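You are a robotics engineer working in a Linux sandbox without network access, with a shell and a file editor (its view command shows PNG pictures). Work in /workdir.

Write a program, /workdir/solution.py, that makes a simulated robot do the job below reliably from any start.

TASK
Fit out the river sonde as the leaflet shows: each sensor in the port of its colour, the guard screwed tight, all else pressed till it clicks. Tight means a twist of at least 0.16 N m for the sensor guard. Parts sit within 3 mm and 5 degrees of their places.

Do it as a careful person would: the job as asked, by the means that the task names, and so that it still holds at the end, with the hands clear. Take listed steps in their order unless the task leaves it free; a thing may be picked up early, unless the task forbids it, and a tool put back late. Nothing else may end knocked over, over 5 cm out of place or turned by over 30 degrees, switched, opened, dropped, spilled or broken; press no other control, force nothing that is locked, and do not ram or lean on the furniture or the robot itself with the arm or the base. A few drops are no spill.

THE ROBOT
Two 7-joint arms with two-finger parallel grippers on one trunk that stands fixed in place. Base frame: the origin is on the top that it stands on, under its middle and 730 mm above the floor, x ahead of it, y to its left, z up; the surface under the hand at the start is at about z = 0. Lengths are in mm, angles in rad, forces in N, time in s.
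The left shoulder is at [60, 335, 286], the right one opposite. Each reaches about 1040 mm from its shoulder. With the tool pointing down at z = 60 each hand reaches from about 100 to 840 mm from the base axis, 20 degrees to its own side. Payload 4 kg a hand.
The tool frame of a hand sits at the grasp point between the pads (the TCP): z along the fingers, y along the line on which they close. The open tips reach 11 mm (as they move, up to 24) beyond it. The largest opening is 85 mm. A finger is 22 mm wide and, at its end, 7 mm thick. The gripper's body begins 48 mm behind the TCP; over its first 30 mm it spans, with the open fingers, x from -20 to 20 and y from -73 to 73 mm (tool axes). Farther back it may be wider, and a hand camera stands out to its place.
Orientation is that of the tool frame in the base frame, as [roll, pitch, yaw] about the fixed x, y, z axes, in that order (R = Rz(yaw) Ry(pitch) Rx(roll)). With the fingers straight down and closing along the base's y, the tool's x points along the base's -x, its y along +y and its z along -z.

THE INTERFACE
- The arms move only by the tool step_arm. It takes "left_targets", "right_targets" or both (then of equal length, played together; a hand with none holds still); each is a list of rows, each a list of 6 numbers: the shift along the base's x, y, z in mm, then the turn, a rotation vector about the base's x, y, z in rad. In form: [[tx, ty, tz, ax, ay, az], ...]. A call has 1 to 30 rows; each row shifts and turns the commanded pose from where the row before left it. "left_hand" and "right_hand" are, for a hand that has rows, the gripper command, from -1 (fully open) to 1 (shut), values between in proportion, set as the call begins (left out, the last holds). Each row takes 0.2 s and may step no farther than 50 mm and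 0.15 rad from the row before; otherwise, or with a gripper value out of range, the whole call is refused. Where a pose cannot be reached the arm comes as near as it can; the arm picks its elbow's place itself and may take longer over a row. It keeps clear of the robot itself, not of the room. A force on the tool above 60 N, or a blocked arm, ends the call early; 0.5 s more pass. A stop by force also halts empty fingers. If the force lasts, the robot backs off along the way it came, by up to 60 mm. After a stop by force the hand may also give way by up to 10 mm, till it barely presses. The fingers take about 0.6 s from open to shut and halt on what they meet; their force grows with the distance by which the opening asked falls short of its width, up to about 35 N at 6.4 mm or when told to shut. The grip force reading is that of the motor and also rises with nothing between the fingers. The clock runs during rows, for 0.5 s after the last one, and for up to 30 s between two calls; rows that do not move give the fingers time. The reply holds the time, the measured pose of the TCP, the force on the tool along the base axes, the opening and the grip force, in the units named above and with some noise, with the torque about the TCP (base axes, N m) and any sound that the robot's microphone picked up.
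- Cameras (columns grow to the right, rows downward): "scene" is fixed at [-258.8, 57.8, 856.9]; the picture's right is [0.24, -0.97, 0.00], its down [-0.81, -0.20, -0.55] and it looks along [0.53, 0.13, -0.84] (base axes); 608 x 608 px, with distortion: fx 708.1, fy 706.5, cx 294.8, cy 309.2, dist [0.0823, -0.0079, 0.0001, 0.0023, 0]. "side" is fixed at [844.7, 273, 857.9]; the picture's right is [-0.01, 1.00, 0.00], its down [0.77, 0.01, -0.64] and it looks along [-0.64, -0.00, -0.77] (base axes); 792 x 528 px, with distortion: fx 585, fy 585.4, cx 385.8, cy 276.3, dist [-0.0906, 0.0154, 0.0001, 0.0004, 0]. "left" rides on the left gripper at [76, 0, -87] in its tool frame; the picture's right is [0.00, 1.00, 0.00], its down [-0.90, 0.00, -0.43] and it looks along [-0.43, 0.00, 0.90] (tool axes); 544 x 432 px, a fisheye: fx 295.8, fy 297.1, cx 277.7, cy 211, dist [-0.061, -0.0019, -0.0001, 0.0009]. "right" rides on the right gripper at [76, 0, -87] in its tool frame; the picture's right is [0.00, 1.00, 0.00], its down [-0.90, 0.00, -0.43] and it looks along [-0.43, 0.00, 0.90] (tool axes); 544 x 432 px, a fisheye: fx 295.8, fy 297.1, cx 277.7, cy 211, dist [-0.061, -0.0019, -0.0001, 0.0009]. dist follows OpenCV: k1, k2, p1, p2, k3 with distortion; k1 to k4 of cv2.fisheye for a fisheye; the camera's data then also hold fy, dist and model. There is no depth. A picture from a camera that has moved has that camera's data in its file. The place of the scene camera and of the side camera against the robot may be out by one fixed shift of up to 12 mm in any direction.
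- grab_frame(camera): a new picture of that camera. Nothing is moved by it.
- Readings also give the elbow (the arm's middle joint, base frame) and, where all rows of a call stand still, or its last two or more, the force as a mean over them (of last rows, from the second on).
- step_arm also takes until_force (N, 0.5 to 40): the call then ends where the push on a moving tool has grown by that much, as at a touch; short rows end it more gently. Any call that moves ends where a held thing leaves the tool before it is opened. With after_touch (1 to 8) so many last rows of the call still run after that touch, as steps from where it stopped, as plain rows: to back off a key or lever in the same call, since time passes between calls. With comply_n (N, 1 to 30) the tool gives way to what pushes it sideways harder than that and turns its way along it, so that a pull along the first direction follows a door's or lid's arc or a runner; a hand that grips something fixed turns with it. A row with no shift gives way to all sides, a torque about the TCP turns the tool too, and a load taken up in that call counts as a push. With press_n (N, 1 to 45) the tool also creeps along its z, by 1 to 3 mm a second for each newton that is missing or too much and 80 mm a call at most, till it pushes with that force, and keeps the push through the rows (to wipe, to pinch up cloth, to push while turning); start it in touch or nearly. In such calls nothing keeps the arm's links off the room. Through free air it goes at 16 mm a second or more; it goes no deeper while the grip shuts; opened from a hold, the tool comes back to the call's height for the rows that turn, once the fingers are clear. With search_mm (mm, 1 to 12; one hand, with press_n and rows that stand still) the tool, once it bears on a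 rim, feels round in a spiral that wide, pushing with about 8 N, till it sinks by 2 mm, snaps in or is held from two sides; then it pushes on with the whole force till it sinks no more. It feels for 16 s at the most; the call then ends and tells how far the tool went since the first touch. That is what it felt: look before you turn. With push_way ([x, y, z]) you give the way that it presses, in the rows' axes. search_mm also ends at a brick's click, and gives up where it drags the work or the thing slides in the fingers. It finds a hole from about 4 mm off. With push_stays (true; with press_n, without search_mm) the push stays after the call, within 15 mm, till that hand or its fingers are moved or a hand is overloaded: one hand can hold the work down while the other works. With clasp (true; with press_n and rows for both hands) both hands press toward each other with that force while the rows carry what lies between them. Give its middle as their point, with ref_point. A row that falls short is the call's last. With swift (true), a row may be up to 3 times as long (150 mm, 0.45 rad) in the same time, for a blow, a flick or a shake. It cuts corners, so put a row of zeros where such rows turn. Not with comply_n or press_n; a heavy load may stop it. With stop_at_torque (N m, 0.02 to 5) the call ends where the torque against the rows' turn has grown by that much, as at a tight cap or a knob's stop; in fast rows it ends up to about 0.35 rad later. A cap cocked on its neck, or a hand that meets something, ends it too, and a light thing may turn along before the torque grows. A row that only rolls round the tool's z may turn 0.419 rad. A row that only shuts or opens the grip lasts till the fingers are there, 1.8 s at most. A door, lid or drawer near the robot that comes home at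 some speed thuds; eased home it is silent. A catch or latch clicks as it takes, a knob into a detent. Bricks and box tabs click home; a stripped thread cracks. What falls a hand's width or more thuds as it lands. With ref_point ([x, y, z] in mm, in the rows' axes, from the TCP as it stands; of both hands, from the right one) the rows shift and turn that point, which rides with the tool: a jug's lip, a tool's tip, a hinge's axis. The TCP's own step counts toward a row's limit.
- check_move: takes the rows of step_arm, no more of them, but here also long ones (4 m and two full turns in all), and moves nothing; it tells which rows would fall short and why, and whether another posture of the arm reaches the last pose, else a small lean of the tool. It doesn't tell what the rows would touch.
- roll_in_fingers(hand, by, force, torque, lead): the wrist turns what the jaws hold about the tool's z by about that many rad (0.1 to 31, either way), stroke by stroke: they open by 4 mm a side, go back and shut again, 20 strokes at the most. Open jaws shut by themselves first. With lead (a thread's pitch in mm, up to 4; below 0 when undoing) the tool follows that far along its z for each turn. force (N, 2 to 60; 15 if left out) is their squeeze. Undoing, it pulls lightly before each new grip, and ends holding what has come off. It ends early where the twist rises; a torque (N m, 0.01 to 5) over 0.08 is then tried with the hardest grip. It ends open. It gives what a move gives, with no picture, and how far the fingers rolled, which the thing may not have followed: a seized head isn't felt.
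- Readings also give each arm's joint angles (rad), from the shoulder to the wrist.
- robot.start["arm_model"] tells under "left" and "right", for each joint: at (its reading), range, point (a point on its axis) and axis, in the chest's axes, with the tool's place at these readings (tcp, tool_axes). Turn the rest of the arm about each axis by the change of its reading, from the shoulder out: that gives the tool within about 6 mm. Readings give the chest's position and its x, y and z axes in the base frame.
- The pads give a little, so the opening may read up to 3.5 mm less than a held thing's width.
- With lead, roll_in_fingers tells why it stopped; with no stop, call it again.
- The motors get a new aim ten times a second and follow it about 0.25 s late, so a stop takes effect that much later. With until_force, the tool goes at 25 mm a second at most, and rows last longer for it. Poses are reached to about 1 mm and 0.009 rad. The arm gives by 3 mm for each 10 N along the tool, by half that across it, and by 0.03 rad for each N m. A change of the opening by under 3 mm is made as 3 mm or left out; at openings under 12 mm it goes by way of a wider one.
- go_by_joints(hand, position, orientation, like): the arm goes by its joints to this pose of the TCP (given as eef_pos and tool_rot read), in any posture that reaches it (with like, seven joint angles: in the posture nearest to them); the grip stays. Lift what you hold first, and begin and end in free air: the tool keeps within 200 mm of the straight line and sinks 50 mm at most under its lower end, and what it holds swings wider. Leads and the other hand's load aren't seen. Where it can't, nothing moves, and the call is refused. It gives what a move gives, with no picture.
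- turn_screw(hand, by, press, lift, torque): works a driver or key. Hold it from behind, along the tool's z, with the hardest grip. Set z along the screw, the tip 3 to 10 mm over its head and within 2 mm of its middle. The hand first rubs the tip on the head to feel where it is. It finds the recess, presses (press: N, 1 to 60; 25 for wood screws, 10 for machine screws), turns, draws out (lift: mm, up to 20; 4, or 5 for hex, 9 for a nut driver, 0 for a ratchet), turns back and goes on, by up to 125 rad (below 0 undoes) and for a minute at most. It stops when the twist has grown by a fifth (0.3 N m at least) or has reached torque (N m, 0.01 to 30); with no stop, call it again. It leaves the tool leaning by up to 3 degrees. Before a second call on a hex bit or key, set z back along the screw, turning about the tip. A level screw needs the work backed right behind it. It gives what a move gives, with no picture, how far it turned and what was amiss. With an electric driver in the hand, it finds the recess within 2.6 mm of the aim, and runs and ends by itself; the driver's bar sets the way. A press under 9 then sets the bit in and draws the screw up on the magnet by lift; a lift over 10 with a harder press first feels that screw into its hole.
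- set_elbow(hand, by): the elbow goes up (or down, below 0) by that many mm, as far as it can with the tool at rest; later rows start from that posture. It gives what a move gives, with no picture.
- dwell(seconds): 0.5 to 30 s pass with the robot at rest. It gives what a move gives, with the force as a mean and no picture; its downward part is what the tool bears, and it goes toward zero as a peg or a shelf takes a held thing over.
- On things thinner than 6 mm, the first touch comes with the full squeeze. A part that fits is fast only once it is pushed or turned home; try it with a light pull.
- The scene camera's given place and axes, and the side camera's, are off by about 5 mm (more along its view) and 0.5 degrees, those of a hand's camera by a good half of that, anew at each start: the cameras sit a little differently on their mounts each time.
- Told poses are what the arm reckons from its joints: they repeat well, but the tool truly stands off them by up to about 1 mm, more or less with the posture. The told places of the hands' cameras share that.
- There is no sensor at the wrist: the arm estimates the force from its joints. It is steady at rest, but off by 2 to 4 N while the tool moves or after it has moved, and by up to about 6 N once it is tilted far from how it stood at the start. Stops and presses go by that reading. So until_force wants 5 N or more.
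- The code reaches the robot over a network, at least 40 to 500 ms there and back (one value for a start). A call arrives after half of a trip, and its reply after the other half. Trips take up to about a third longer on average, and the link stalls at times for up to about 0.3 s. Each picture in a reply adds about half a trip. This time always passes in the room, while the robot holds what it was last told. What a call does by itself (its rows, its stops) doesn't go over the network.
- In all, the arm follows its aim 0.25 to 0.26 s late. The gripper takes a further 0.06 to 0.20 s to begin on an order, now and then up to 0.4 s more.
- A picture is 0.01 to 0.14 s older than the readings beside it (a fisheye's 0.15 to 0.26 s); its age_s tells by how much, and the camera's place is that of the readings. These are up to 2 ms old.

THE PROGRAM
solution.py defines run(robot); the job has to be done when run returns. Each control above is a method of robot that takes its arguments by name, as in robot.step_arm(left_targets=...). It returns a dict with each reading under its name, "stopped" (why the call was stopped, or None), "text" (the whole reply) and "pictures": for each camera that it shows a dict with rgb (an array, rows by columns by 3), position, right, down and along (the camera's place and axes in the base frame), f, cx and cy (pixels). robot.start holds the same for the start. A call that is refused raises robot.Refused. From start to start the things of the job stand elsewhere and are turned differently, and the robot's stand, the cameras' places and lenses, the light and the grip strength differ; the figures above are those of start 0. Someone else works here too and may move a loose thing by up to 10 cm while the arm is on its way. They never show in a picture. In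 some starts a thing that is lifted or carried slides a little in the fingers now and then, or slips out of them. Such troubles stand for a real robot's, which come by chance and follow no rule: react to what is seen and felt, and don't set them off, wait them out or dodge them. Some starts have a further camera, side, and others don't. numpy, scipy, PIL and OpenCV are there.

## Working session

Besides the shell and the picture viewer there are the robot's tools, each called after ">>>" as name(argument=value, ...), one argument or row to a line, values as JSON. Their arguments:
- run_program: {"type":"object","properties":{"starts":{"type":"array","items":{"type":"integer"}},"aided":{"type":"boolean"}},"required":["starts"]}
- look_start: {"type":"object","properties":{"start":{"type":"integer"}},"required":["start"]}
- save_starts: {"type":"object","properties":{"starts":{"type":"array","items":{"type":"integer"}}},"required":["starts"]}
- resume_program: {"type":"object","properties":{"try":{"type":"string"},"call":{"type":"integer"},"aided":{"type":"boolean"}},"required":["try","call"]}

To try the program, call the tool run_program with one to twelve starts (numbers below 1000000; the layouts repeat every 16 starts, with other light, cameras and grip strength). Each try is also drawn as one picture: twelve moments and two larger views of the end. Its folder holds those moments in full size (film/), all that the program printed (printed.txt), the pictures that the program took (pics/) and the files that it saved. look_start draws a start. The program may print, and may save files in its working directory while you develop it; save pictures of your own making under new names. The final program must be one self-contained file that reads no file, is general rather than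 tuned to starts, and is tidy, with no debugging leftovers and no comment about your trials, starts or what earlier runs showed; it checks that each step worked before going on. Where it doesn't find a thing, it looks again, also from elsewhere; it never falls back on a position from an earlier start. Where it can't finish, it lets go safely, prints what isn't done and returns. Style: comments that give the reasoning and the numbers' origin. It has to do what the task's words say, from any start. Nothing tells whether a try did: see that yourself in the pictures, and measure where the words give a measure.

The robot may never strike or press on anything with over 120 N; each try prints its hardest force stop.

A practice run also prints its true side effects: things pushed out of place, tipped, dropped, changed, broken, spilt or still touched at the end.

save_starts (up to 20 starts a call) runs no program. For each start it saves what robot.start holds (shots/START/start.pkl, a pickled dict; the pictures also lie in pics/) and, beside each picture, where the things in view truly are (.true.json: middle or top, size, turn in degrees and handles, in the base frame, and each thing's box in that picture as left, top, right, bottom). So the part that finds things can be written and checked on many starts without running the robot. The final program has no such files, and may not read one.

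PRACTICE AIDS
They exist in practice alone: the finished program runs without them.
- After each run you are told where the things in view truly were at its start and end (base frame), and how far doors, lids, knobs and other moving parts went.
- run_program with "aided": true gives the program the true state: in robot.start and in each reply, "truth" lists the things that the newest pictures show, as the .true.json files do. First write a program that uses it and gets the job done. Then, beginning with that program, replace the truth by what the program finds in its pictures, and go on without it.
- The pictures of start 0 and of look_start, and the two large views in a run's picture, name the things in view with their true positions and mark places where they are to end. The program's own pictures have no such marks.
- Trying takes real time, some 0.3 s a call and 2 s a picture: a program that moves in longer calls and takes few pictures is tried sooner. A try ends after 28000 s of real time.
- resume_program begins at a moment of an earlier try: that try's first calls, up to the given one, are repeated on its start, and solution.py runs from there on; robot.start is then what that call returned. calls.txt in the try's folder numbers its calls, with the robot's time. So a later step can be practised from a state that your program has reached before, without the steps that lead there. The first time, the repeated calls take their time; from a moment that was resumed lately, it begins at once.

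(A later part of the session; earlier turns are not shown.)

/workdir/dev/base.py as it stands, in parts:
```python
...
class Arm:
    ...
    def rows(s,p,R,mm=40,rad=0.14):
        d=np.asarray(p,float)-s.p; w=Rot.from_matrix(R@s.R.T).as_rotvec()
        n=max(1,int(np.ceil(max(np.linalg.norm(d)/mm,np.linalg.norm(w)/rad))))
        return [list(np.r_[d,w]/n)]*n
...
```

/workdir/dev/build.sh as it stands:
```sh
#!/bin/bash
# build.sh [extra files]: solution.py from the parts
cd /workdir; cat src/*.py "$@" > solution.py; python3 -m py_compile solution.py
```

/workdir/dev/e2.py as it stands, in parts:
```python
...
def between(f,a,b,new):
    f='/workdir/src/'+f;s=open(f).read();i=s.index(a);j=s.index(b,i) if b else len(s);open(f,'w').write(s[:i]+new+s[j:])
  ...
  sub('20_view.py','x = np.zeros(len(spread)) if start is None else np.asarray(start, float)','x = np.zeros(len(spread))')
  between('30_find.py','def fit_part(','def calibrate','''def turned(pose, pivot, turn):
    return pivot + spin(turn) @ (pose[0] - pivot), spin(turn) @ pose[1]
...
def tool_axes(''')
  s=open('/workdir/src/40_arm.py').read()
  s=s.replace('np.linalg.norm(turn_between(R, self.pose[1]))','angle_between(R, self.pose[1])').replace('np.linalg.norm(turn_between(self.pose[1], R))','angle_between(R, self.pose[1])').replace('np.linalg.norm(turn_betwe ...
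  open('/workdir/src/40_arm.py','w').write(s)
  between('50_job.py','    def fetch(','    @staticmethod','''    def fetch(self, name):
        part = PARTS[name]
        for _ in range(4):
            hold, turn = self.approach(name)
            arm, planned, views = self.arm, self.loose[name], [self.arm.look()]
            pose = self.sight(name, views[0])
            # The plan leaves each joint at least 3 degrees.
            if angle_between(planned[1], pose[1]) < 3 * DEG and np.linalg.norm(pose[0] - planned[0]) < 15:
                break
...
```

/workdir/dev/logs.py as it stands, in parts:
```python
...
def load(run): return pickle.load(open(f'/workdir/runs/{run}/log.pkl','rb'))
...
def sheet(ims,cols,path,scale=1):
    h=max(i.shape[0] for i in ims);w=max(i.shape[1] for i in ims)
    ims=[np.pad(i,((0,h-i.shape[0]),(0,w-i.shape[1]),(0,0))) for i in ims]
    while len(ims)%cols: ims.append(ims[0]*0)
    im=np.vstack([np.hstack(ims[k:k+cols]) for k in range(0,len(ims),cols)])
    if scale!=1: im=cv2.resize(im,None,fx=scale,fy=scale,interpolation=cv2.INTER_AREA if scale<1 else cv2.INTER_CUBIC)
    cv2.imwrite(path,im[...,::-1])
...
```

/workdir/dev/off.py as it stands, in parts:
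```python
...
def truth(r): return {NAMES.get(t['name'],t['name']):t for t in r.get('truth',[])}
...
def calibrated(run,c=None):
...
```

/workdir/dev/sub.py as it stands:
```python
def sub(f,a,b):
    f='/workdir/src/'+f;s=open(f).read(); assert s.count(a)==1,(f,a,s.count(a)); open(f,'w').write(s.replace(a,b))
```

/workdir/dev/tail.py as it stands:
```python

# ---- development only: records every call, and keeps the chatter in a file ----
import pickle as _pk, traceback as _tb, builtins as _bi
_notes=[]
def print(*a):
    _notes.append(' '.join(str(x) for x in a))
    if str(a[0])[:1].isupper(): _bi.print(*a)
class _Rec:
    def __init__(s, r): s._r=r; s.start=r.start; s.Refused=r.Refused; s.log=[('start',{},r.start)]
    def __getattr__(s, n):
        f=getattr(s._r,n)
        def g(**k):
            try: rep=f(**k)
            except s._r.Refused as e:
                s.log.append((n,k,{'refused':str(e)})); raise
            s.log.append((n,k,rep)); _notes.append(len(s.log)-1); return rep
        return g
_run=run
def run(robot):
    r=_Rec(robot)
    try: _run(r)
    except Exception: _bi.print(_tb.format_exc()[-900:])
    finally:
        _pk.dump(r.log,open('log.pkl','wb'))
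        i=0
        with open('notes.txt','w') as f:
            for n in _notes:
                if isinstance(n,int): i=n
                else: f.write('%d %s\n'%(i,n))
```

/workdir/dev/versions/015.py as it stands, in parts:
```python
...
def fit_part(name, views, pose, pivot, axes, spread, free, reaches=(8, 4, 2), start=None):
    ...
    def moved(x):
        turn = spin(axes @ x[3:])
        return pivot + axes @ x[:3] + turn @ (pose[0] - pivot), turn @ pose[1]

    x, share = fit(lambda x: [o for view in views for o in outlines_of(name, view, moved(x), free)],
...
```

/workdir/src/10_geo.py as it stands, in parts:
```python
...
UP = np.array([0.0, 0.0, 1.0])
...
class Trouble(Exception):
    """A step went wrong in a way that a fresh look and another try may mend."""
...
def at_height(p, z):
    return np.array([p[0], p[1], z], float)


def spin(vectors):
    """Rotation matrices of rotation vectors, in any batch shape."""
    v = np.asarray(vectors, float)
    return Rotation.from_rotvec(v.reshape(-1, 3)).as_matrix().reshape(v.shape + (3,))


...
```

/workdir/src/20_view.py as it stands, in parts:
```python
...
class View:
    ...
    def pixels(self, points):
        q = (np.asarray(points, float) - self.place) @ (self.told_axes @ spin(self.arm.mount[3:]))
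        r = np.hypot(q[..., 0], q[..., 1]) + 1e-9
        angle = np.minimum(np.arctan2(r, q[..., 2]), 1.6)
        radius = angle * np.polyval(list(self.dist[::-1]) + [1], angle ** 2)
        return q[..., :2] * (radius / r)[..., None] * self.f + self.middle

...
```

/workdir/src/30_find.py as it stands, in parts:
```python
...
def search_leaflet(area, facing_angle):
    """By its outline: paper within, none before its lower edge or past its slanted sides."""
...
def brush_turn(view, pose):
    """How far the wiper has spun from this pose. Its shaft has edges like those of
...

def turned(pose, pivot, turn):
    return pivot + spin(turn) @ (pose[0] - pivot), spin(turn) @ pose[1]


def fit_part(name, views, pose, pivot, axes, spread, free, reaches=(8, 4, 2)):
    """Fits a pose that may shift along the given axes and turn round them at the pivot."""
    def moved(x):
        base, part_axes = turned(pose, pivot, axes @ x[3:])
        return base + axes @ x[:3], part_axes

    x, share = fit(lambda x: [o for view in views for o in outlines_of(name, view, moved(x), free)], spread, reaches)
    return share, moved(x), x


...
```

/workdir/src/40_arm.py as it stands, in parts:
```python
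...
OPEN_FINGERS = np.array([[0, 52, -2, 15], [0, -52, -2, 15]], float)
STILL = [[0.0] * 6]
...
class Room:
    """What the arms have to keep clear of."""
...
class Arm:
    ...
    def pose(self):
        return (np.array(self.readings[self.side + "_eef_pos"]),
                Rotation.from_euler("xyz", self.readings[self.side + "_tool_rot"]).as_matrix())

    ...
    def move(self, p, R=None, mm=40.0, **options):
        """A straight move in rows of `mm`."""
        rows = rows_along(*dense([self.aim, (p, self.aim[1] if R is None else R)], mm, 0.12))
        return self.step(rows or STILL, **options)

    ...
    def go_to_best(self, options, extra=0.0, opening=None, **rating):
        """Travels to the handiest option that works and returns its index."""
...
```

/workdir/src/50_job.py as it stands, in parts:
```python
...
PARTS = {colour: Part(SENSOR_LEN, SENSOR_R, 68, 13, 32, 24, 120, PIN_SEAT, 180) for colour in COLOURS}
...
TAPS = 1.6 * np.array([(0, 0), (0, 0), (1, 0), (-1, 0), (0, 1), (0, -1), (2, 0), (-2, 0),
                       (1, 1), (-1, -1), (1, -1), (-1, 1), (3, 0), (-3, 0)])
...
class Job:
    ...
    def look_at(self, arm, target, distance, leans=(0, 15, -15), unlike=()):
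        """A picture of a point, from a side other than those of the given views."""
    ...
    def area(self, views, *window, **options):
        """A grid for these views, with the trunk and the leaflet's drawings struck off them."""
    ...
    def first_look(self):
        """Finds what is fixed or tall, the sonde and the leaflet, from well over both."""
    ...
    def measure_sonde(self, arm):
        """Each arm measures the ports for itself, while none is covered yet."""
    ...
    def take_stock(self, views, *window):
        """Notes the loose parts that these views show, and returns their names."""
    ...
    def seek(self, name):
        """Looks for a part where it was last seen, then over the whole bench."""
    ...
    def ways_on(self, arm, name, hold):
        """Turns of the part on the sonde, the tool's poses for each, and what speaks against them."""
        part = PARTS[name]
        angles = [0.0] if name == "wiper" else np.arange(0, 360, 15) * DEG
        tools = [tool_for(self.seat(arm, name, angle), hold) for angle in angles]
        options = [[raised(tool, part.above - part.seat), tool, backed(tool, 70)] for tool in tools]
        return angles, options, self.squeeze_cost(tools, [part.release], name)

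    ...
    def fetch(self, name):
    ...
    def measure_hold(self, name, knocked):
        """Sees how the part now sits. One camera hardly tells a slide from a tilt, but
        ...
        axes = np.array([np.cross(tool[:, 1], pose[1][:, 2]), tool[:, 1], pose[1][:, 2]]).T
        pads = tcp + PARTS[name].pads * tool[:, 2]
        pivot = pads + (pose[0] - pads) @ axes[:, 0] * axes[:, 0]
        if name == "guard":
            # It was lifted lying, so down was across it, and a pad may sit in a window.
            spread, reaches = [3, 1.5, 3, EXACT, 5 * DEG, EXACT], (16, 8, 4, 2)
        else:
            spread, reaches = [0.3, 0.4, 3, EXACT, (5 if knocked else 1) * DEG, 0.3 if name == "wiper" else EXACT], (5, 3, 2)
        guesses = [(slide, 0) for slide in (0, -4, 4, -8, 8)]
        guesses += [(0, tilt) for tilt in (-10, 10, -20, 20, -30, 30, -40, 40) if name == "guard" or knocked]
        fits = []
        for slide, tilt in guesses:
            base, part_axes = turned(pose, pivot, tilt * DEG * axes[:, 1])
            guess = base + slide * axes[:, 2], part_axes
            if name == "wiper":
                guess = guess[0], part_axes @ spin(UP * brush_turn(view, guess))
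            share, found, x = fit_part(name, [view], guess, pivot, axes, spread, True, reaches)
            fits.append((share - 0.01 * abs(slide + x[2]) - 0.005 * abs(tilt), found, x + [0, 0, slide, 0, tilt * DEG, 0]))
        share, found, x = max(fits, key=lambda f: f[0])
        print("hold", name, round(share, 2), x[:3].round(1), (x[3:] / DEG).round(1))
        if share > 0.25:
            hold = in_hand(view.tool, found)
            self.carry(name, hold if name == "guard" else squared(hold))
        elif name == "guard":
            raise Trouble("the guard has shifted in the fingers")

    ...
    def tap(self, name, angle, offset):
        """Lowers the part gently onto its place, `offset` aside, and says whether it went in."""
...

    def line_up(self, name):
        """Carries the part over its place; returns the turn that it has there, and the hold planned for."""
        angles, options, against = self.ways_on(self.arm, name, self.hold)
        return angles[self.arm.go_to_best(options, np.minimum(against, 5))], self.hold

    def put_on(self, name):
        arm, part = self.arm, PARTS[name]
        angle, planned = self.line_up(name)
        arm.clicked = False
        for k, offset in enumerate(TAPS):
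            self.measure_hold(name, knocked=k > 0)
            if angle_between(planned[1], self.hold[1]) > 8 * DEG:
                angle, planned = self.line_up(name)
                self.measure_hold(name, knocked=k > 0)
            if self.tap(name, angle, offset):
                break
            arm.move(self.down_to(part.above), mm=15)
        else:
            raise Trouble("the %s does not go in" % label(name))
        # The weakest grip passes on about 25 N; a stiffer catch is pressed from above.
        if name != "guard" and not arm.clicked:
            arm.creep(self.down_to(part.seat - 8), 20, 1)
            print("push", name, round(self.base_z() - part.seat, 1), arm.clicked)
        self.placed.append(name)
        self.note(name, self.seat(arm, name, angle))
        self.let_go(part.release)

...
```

View /workdir/dev/o.png

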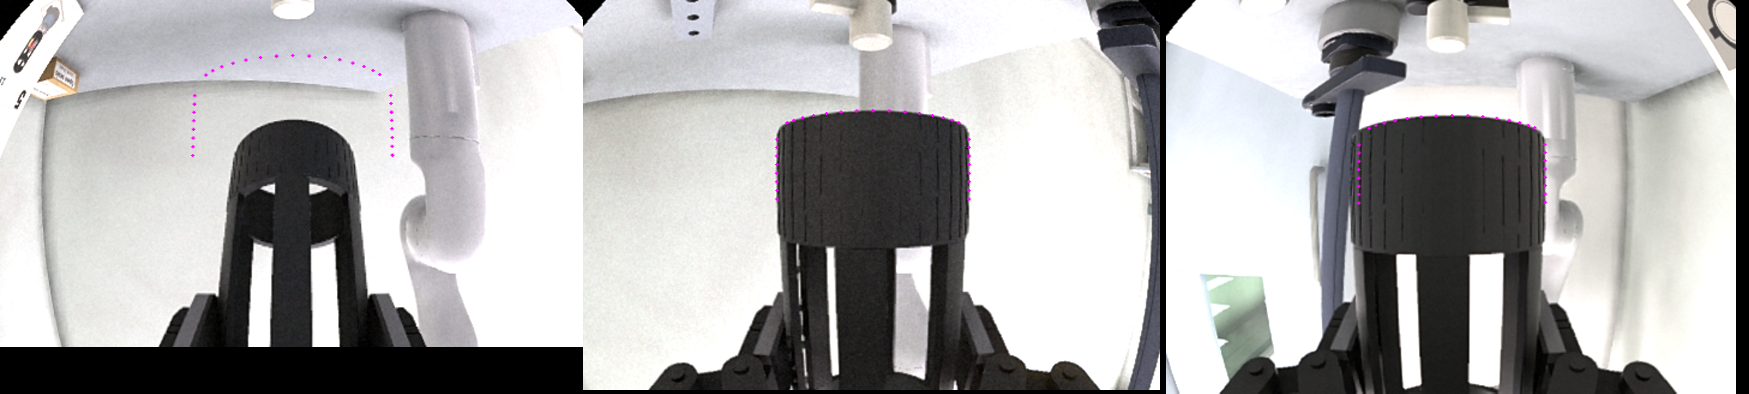

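```bash
cd /workdir/dev; export OMP_NUM_THREADS=1; sed -i 's/ims.append(draw.*//; s/^sheet.*//' t21.py; python3 t21.py | cut -c1-190
```

```text
28 l lean 75 true centre in hand [ 7.42 -0.02  7.41] flank out 0.54 0.56 fit-true [-0.37  0.    0.21] -0.1 x axis.tool z 1 open 57.6 note ['[-1.4', '0.1', '-0.5]'] tilt 0
31 r lean 75 true centre in hand [6.78 0.41 6.33] flank out 0.40 0.73 fit-true [ 0.08 -0.17  0.38] 0.3 x axis.tool z 1 open 56.8 note ['[-1.6', '0.', '0.9]'] tilt 0
32 l lean 75 true centre in hand [5.14 1.35 1.29] flank out -1.65 -1.38 fit-true [ 4.57 -0.35 -0.52] -3.7 x axis.tool z 1 open 55.1 note ['[0.', '1.3', '1.5]'] tilt 3
33 l lean 75 true centre in hand [6.19 0.18 6.35] flank out 0.27 0.60 fit-true [ 0.24 -0.17 -0.58] -0.1 x axis.tool z 1 open 55.1 note ['[-1.2', '0.4', '0.6]'] tilt 0
34 l lean 60 true centre in hand [16.4   0.35 14.31] flank out 0.23 0.89 fit-true [ 0.16 -0.3   0.16] 0.5 x axis.tool z 1 open 55.2 note ['[-1.2', '0.1', '0.3]'] tilt 0
36 l lean 75 true centre in hand [ 7.28 -0.13  5.93] flank out 1.00 -0.31 fit-true [0.35 0.64 0.05] -0.2 x axis.tool z 1 open 55.1 note ['[-2.', '0.4', '0.3]'] tilt 180
37 r lean 75 true centre in hand [-4.81  0.1   3.24] flank out 0.59 0.43 fit-true [0.05 0.08 0.19] 0.1 x axis.tool z 1 open 55.1 note ['[-1.6', '0.2', '-0.1]'] tilt 0
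38 l lean 87 true centre in hand [7.29 0.47 3.81] flank out 0.16 -0.88 fit-true [1.37 0.54 0.37] -1.5 x axis.tool z 1 open 55.2 note ['[', '0.7', '0.9'] tilt 0
39 l lean 75 true centre in hand [6.6  0.68 6.14] flank out -0.28 1.08 fit-true [ 0.32 -0.66 -0.19] -0.1 x axis.tool z 1 open 55.1 note ['[-1.3', '-0.1', '0.4]'] tilt 0
```

```bash
cd /workdir/dev; cat > e4.py <<'EOF'
from sub import sub
from e2 import between
between('50_job.py','        guesses = [(slide, 0)','        share, found, x = max(fits','''        fits = []
        for slide in (0, -4, 4, -8, 8):
            guess = pose[0] + slide * axes[:, 2], pose[1]
            if name == "wiper":
                guess = guess[0], pose[1] @ spin(UP * brush_turn(view, guess))
            share, found, x = fit_part(name, [view], guess, pivot, axes, spread, True, reaches)
            fits.append((share - 0.01 * abs(slide + x[2]), found, x + [0, 0, slide, 0, 0, 0]))
''')
between('50_job.py','    def line_up(','            if self.tap(','''    def put_on(self, name):
        arm, part = self.arm, PARTS[name]
        angles, options, against = self.ways_on(arm, name, self.hold)
        angle = angles[arm.go_to_best(options, np.minimum(against, 5))]
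        arm.clicked = False
        for k, offset in enumerate(TAPS):
            self.measure_hold(name, knocked=k > 0)
''')
between('30_find.py','def turned(','def fit_part','')
sub('30_find.py','''        base, part_axes = turned(pose, pivot, axes @ x[3:])
        return base + axes @ x[:3], part_axes
''','''        turn = spin(axes @ x[3:])
        return pivot + axes @ x[:3] + turn @ (pose[0] - pivot), turn @ pose[1]
''')
EOF
python3 e4.py
cat > drop.py <<'EOF'

# ---- development only: drop each part somewhere on its way, and look at it ----
def _work(self):
    views = self.first_look()
    for arm in self.arms[::-1]:
        views += self.measure_sonde(arm)
    self.take_stock(views)
    g=np.random.default_rng(int(abs(sum(self.arm.robot.start['left_eef_pos']))*1000+views[0].f[0]*100))
    for name in PARTS:
        try:
            if name in ('guard','sinker'): self.seek(name)
            self.fetch(name)
            arm=self.arm
            angles, options, against = self.ways_on(arm, name, self.hold)
            st=arm.step
            def cut(rows,opening=None,**k):
                n=int(g.integers(0,len(rows)-1)); arm.step=st
                if n: st(rows[:n])
                r=st(rows[n:n+3],opening=PARTS[name].wide); st(STILL*6)
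                print("drop",name,n,len(rows),arm.pose[0].round())
                raise Trouble("dropped")
            arm.step=cut
            arm.go_to_best(options, np.minimum(against, 5))
        except Trouble as t:
            self.arm.__dict__.pop('step',None)
            print('t',t)
            self.hold, self.arm.load = None, OPEN_FINGERS
            self.arm.move(at_height(self.arm.pose[0], max(self.arm.pose[0][2], 290)))
            T=[t for t in self.arm.readings.get('truth',[]) if _N.get(t['name'])==name]
            if T:
                print("Fell",name,T[0]['centre'],T[0]['yaw'],T[0]['tilt'])
                vs=[]
                try:
                    for k in range(3): vs.append(self.look_at(self.arm,at_height(T[0]['centre'],10),300,unlike=vs)); print('fallen',name)
                except Trouble: pass
            else: print("Fell",name,'unseen')
_N={'optical sensor':'yellow','turbidity sensor':'red','pH sensor':'blue','conductivity sensor':'green','sensor wiper':'wiper','sensor guard':'guard','steel sinker':'sinker'}
Job.work=_work
EOF
./build.sh dev/drop.py dev/tail.py
```

```text
(no output)
```

>>> run_program(
  starts=[0,1,2,3,4,5],
  aided=true,
)

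```text
start 0: the program ran to its end; ended at 474 s after 288 calls; force stops 0; side effects: none; picture: runs/016_start0/film.png
truly, at the start (base frame, mm): pH sensor middle [385.0, 262.0, 47.0], turned -141.0 degrees; conductivity sensor middle [447.0, 312.0, 47.0], turned -141.0 degrees; optical sensor middle [354.0, 236.0, 47.0], turned -141.0 degrees; turbidity sensor middle [416.0, 287.0, 47.0], turned -141.0 degrees; sensor wiper middle [328.0, 205.0, 58.0], turned -141.0 degrees; sensor guard middle [242.0, -20.0, 29.0], turned 90.0 degrees; steel sinker middle [37.0, 138.0, 13.0], turned -8.0 degrees; sonde leaflet middle [530.0, -27.0, 133.0], turned -127.0 degrees; sensor holder middle [385.0, 262.0, 19.0], turned -141.0 degrees
truly, at the end (base frame, mm): pH sensor middle [361.0, 111.0, 13.0], turned -137.0 degrees; conductivity sensor middle [399.0, 212.0, 6.0], turned 135.0 degrees; optical sensor middle [367.0, 201.0, 6.0], turned 129.0 degrees; turbidity sensor middle [392.0, 106.0, 6.0], turned 19.0 degrees; sensor wiper middle [355.0, 77.0, 14.0], turned 98.0 degrees; sensor guard middle [112.0, 227.0, 29.0], turned -15.0 degrees; steel sinker middle [50.0, 136.0, 13.0], turned -14.0 degrees; sensor holder middle [385.0, 262.0, 19.0], turned -141.0 degrees
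Fell yellow [374.0, 189.0, 6.0] -54.0 90
Fell red [387.0, 104.0, 6.0] -161.0 90
Fell blue [357.0, 108.0, 13.0] -145.0 100
Fell green [399.0, 212.0, 6.0] 135.0 90
Fell wiper [355.0, 77.0, 14.0] 98.0 100
Fell guard [112.0, 227.0, 29.0] -15.0 90
Fell sinker [50.0, 136.0, 13.0] -14.0 0
The sonde is fitted out.

start 1: the program ran to its end; ended at 490 s after 288 calls; force stops 0; side effects: sd sinker was dropped, not set down; sd guard was dropped, not set down; picture: runs/016_start1/film.png
truly, at the start (base frame, mm): pH sensor middle [310.0, 187.0, 47.0], turned -68.0 degrees; conductivity sensor middle [280.0, 261.0, 47.0], turned -68.0 degrees; optical sensor middle [325.0, 150.0, 47.0], turned -68.0 degrees; turbidity sensor middle [295.0, 224.0, 47.0], turned -68.0 degrees; sensor wiper middle [347.0, 117.0, 58.0], turned -68.0 degrees; sensor guard middle [157.0, -95.0, 29.0], turned 34.0 degrees; steel sinker middle [374.0, -169.0, 13.0], turned 127.0 degrees; sonde leaflet middle [572.0, 60.0, 133.0], turned -91.0 degrees; sensor holder middle [310.0, 187.0, 19.0], turned -68.0 degrees
truly, at the end (base frame, mm): pH sensor middle [120.0, 191.0, 6.0], turned 15.0 degrees; conductivity sensor middle [190.0, 197.0, 18.0], turned -108.0 degrees; optical sensor middle [157.0, 183.0, 6.0], turned 150.0 degrees; turbidity sensor middle [184.0, 188.0, 6.0], turned 148.0 degrees; sensor wiper middle [368.0, 143.0, 29.0], turned -17.0 degrees; sensor guard middle [120.0, 5.0, 29.0], turned -71.0 degrees; steel sinker middle [378.0, -2.0, 13.0], turned 40.0 degrees; sonde leaflet middle [572.0, 60.0, 133.0], turned -91.0 degrees; sensor holder middle [310.0, 187.0, 19.0], turned -68.0 degrees
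Fell yellow [206.0, 154.0, 6.0] -33.0 90
Fell red [253.0, 141.0, 6.0] 136.0 90
Fell blue [144.0, 190.0, 13.0] 6.0 100
Fell green [190.0, 197.0, 18.0] -108.0 90
Fell wiper [368.0, 143.0, 29.0] -17.0 121
Fell guard [120.0, 5.0, 29.0] -71.0 90
Fell sinker [378.0, -2.0, 13.0] 40.0 180
The sonde is fitted out.

start 2: the program ran to its end; ended at 526 s after 309 calls; force stops 0; side effects: sd guard was dropped, not set down; sd sinker was dropped, not set down; picture: runs/016_start2/film.png
truly, at the start (base frame, mm): pH sensor middle [234.0, 239.0, 47.0], turned -69.0 degrees; conductivity sensor middle [205.0, 314.0, 47.0], turned -69.0 degrees; optical sensor middle [248.0, 202.0, 47.0], turned -69.0 degrees; turbidity sensor middle [219.0, 276.0, 47.0], turned -69.0 degrees; sensor wiper middle [270.0, 168.0, 58.0], turned -69.0 degrees; sensor guard middle [85.0, -130.0, 29.0], turned 178.0 degrees; steel sinker middle [283.0, -187.0, 13.0], turned 151.0 degrees; sonde leaflet middle [485.0, -50.0, 133.0], turned -87.0 degrees; seal packet middle [540.0, 490.0, 20.0], turned -86.0 degrees; sensor holder middle [234.0, 239.0, 19.0], turned -69.0 degrees
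truly, at the end (base frame, mm): pH sensor middle [203.0, 132.0, 6.0], turned -21.0 degrees; conductivity sensor middle [214.0, 80.0, 14.0], turned -82.0 degrees; optical sensor middle [235.0, 45.0, 113.0], turned -124.0 degrees; turbidity sensor middle [188.0, 144.0, 6.0], turned -16.0 degrees; sensor wiper middle [377.0, 175.0, 13.0], turned -21.0 degrees; sensor guard middle [106.0, -36.0, 29.0], turned -43.0 degrees; steel sinker middle [405.0, -361.0, 13.0], turned -174.0 degrees; sonde leaflet middle [487.0, -48.0, 133.0], turned -87.0 degrees
Fell yellow [231.0, 41.0, 113.0] -100.0 0
Fell red [191.0, 143.0, 6.0] -15.0 90
Fell blue [209.0, 125.0, 9.0] -10.0 83
Fell green [214.0, 80.0, 14.0] -82.0 90
Fell wiper [377.0, 175.0, 13.0] -21.0 88
Fell guard [106.0, -36.0, 29.0] -43.0 90
Fell sinker [405.0, -361.0, 13.0] -174.0 0
The sonde is fitted out.

start 3: the program ran to its end; ended at 483 s after 294 calls; force stops 0; side effects: sd guard was dropped, not set down; sd sinker was dropped, not set down; picture: runs/016_start3/film.png
truly, at the start (base frame, mm): pH sensor middle [312.0, 111.0, 47.0], turned -64.0 degrees; conductivity sensor middle [277.0, 183.0, 47.0], turned -64.0 degrees; optical sensor middle [330.0, 75.0, 47.0], turned -64.0 degrees; turbidity sensor middle [295.0, 147.0, 47.0], turned -64.0 degrees; sensor wiper middle [354.0, 43.0, 58.0], turned -64.0 degrees; sensor guard middle [294.0, -291.0, 29.0], turned -119.0 degrees; steel sinker middle [68.0, -160.0, 13.0], turned 168.0 degrees; sonde leaflet middle [498.0, -172.0, 133.0], turned -87.0 degrees; sensor holder middle [312.0, 111.0, 19.0], turned -64.0 degrees; seal packet middle [540.0, 340.0, 20.0], turned -86.0 degrees
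truly, at the end (base frame, mm): pH sensor middle [257.0, 29.0, 6.0], turned -56.0 degrees; conductivity sensor middle [271.0, -6.0, 18.0], turned -146.0 degrees; optical sensor middle [300.0, -18.0, 6.0], turned 123.0 degrees; turbidity sensor middle [318.0, -61.0, 6.0], turned -140.0 degrees; sensor wiper middle [357.0, -67.0, 4.0], turned -118.0 degrees; sensor guard middle [180.0, -278.0, 29.0], turned 143.0 degrees; steel sinker middle [139.0, -170.0, 13.0], turned -39.0 degrees; sonde leaflet middle [498.0, -172.0, 133.0], turned -87.0 degrees; sensor holder middle [312.0, 111.0, 19.0], turned -64.0 degrees
Fell yellow [283.0, -1.0, 6.0] 135.0 90
Fell red [307.0, -69.0, 6.0] -141.0 90
Fell blue [261.0, 23.0, 6.0] -56.0 90
Fell green [271.0, -6.0, 18.0] -146.0 90
Fell wiper [357.0, -67.0, 4.0] -118.0 88
Fell guard [110.0, -217.0, 29.0] -17.0 90
Fell sinker [139.0, -170.0, 13.0] -39.0 180
The sonde is fitted out.

start 4: the program ran to its end; ended at 466 s after 285 calls; force stops 0; side effects: none; picture: runs/016_start4/film.png
truly, at the start (base frame, mm): pH sensor middle [239.0, 145.0, 47.0], turned -117.0 degrees; conductivity sensor middle [276.0, 217.0, 47.0], turned -117.0 degrees; optical sensor middle [221.0, 110.0, 47.0], turned -117.0 degrees; turbidity sensor middle [258.0, 181.0, 47.0], turned -117.0 degrees; sensor wiper middle [210.0, 71.0, 58.0], turned -117.0 degrees; sensor guard middle [220.0, -146.0, 29.0], turned 52.0 degrees; steel sinker middle [419.0, -123.0, 13.0], turned -40.0 degrees; sonde leaflet middle [583.0, 12.0, 133.0], turned -92.0 degrees; sensor holder middle [239.0, 145.0, 19.0], turned -117.0 degrees; seal packet middle [640.0, 540.0, 20.0], turned -86.0 degrees
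truly, at the end (base frame, mm): pH sensor middle [292.0, 184.0, 6.0], turned 153.0 degrees; conductivity sensor middle [243.0, 152.0, 43.0], turned 179.0 degrees; optical sensor middle [243.0, 74.0, 6.0], turned -21.0 degrees; turbidity sensor middle [364.0, 255.0, 6.0], turned -120.0 degrees; sensor wiper middle [276.0, 9.0, 4.0], turned -142.0 degrees; sensor guard middle [83.0, -249.0, 28.0], turned 55.0 degrees; steel sinker middle [493.0, 155.0, 13.0], turned 111.0 degrees; sonde leaflet middle [620.0, 8.0, 133.0], turned -98.0 degrees; sensor holder middle [239.0, 146.0, 19.0], turned -117.0 degrees
Fell yellow [243.0, 74.0, 6.0] -21.0 90
Fell red [477.0, 150.0, 6.0] 163.0 90
Fell blue [292.0, 184.0, 6.0] 153.0 90
Fell green [220.0, 108.0, 43.0] -119.0 90
Fell wiper [276.0, 11.0, 4.0] -149.0 88
Fell guard [83.0, -249.0, 28.0] 55.0 90
Fell sinker [493.0, 155.0, 13.0] 111.0 180
The sonde is fitted out.

start 5: the program ran to its end; ended at 491 s after 292 calls; force stops 0; side effects: sd guard was dropped, not set down; sd sinker was dropped, not set down; picture: runs/016_start5/film.png
truly, at the start (base frame, mm): pH sensor middle [195.0, 330.0, 47.0], turned -98.0 degrees; conductivity sensor middle [207.0, 409.0, 47.0], turned -98.0 degrees; optical sensor middle [190.0, 291.0, 47.0], turned -98.0 degrees; turbidity sensor middle [201.0, 370.0, 47.0], turned -98.0 degrees; sensor wiper middle [192.0, 250.0, 58.0], turned -98.0 degrees; sensor guard middle [184.0, -26.0, 29.0], turned -178.0 degrees; steel sinker middle [198.0, -129.0, 13.0], turned -156.0 degrees; sonde leaflet middle [437.0, 183.0, 133.0], turned -79.0 degrees; seal packet middle [540.0, 540.0, 20.0], turned -86.0 degrees; sensor holder middle [195.0, 330.0, 19.0],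 turned -98.0 degrees
truly, at the end (base frame, mm): pH sensor middle [281.0, 273.0, 6.0], turned -151.0 degrees; conductivity sensor middle [265.0, 331.0, 6.0], turned 71.0 degrees; optical sensor middle [212.0, 179.0, 6.0], turned 150.0 degrees; turbidity sensor middle [207.0, 204.0, 6.0], turned 153.0 degrees; sensor wiper middle [216.0, 147.0, 10.0], turned -71.0 degrees; sensor guard middle [103.0, 98.0, 29.0], turned -121.0 degrees; steel sinker middle [248.0, -15.0, 13.0], turned -155.0 degrees; sonde leaflet middle [438.0, 183.0, 133.0], turned -79.0 degrees; sensor holder middle [195.0, 329.0, 19.0], turned -98.0 degrees
Fell yellow [234.0, 164.0, 11.0] 145.0 97
Fell red [215.0, 200.0, 6.0] -26.0 90
Fell blue [302.0, 285.0, 6.0] -152.0 90
Fell green [208.0, 408.0, 248.0] -98.0 0
Fell wiper [216.0, 147.0, 10.0] -71.0 96
Fell guard [103.0, 98.0, 29.0] -121.0 90
Fell sinker [248.0, -15.0, 13.0] -155.0 0
The sonde is fitted out.
```

```bash
cd /workdir/dev; export OMP_NUM_THREADS=1; cat > fdata.py <<'EOF'
from off import *
import pickle,sys
out=[]
for f in sorted(sum([glob.glob(f'/workdir/runs/{p}_*/notes.txt') for p in sys.argv[1:]],[])):
    run=f.split('/')[-2];N=[l.split() for l in open(f)]
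    V=calibrated(run);by={v.i:v for v in V};L=load(run)
    lf=truth(L[0][2]).get('leaflet');m=V[9].arm.sonde
    J=S.Job.__new__(S.Job);J.room=S.Room();J.sonde=None
    leaf=S.search_leaflet(J.area(V[:2],cell=4),m[1])[1]
    for name in S.PARTS:
        W=[by[int(l[0])] for l in N if l[1:3]==['fallen',name]]
        if W: out.append(dict(run=run,name=name,V=W,leaf=leaf,sonde=m))
pickle.dump(out,open('fdata.pkl','wb'));print(len(out))
EOF
python3 fdata.py 016; cat > t24.py <<'EOF'
from off import *
import pickle
F=pickle.load(open('fdata.pkl','rb'));ims=[]
for g in F:
    if g['name'] in('wiper',) or g['name']=='sinker' or (g['name']=='blue'):
        for v in g['V'][:2]:
            t=v.truth.get(g['name']) or g['V'][0].truth[g['name']];p=v.pixels(np.array(t['centre'])).astype(int)
            im=np.pad(v.raw,((70,70),(70,70),(0,0)))[p[1]+5:p[1]+135,p[0]+5:p[0]+135]
            ims.append(cv2.resize(im,None,fx=2,fy=2,interpolation=cv2.INTER_CUBIC))
sheet(ims,6,'o.png');print(len(ims))
EOF
python3 t24.py
```

```text
42
36
```

View /workdir/dev/o.png

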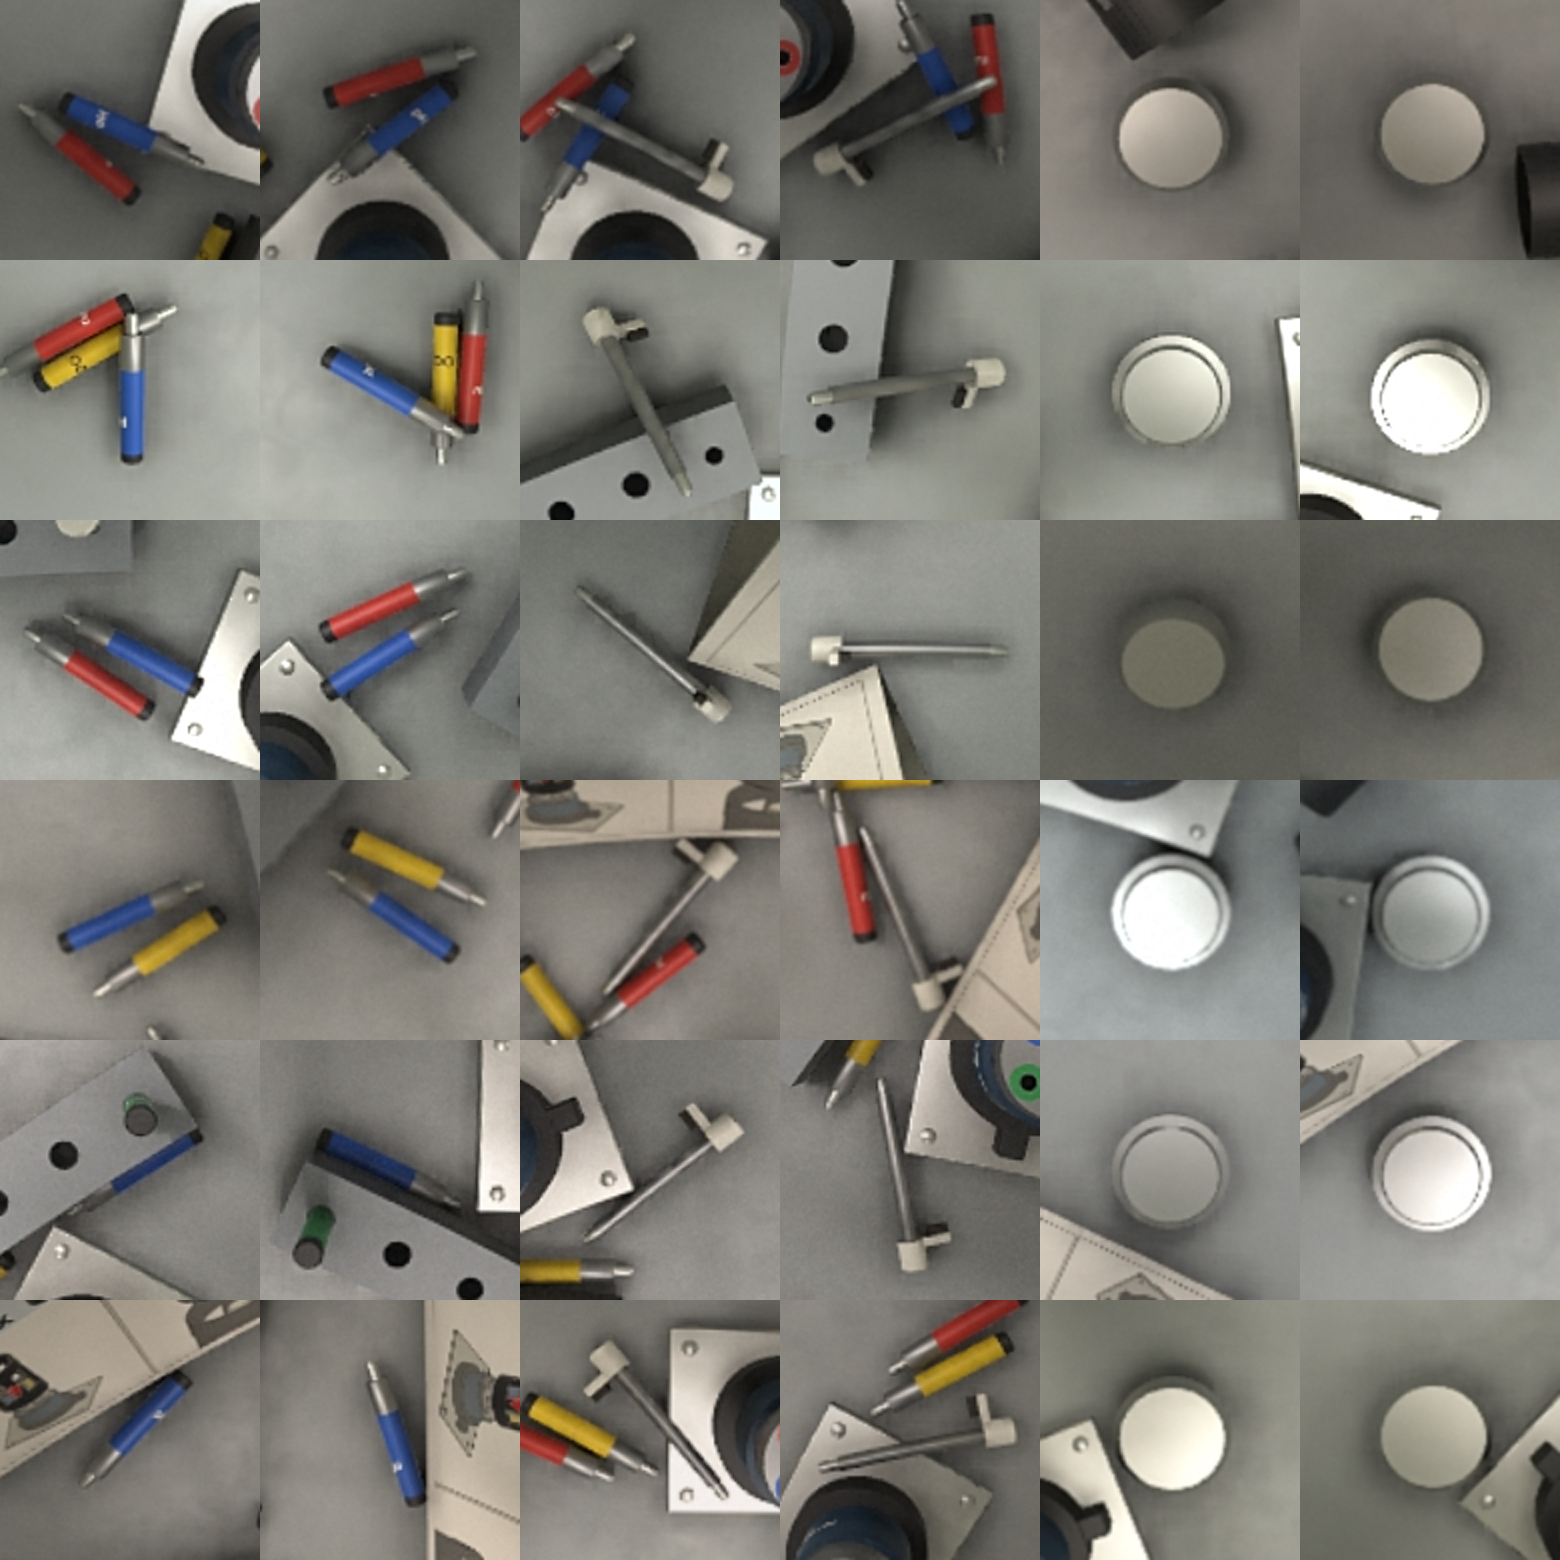

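```bash
cd /workdir/dev; ./build.sh dev/tail.py; cp ../solution.py versions/017.py
```

```text
(no output)
```

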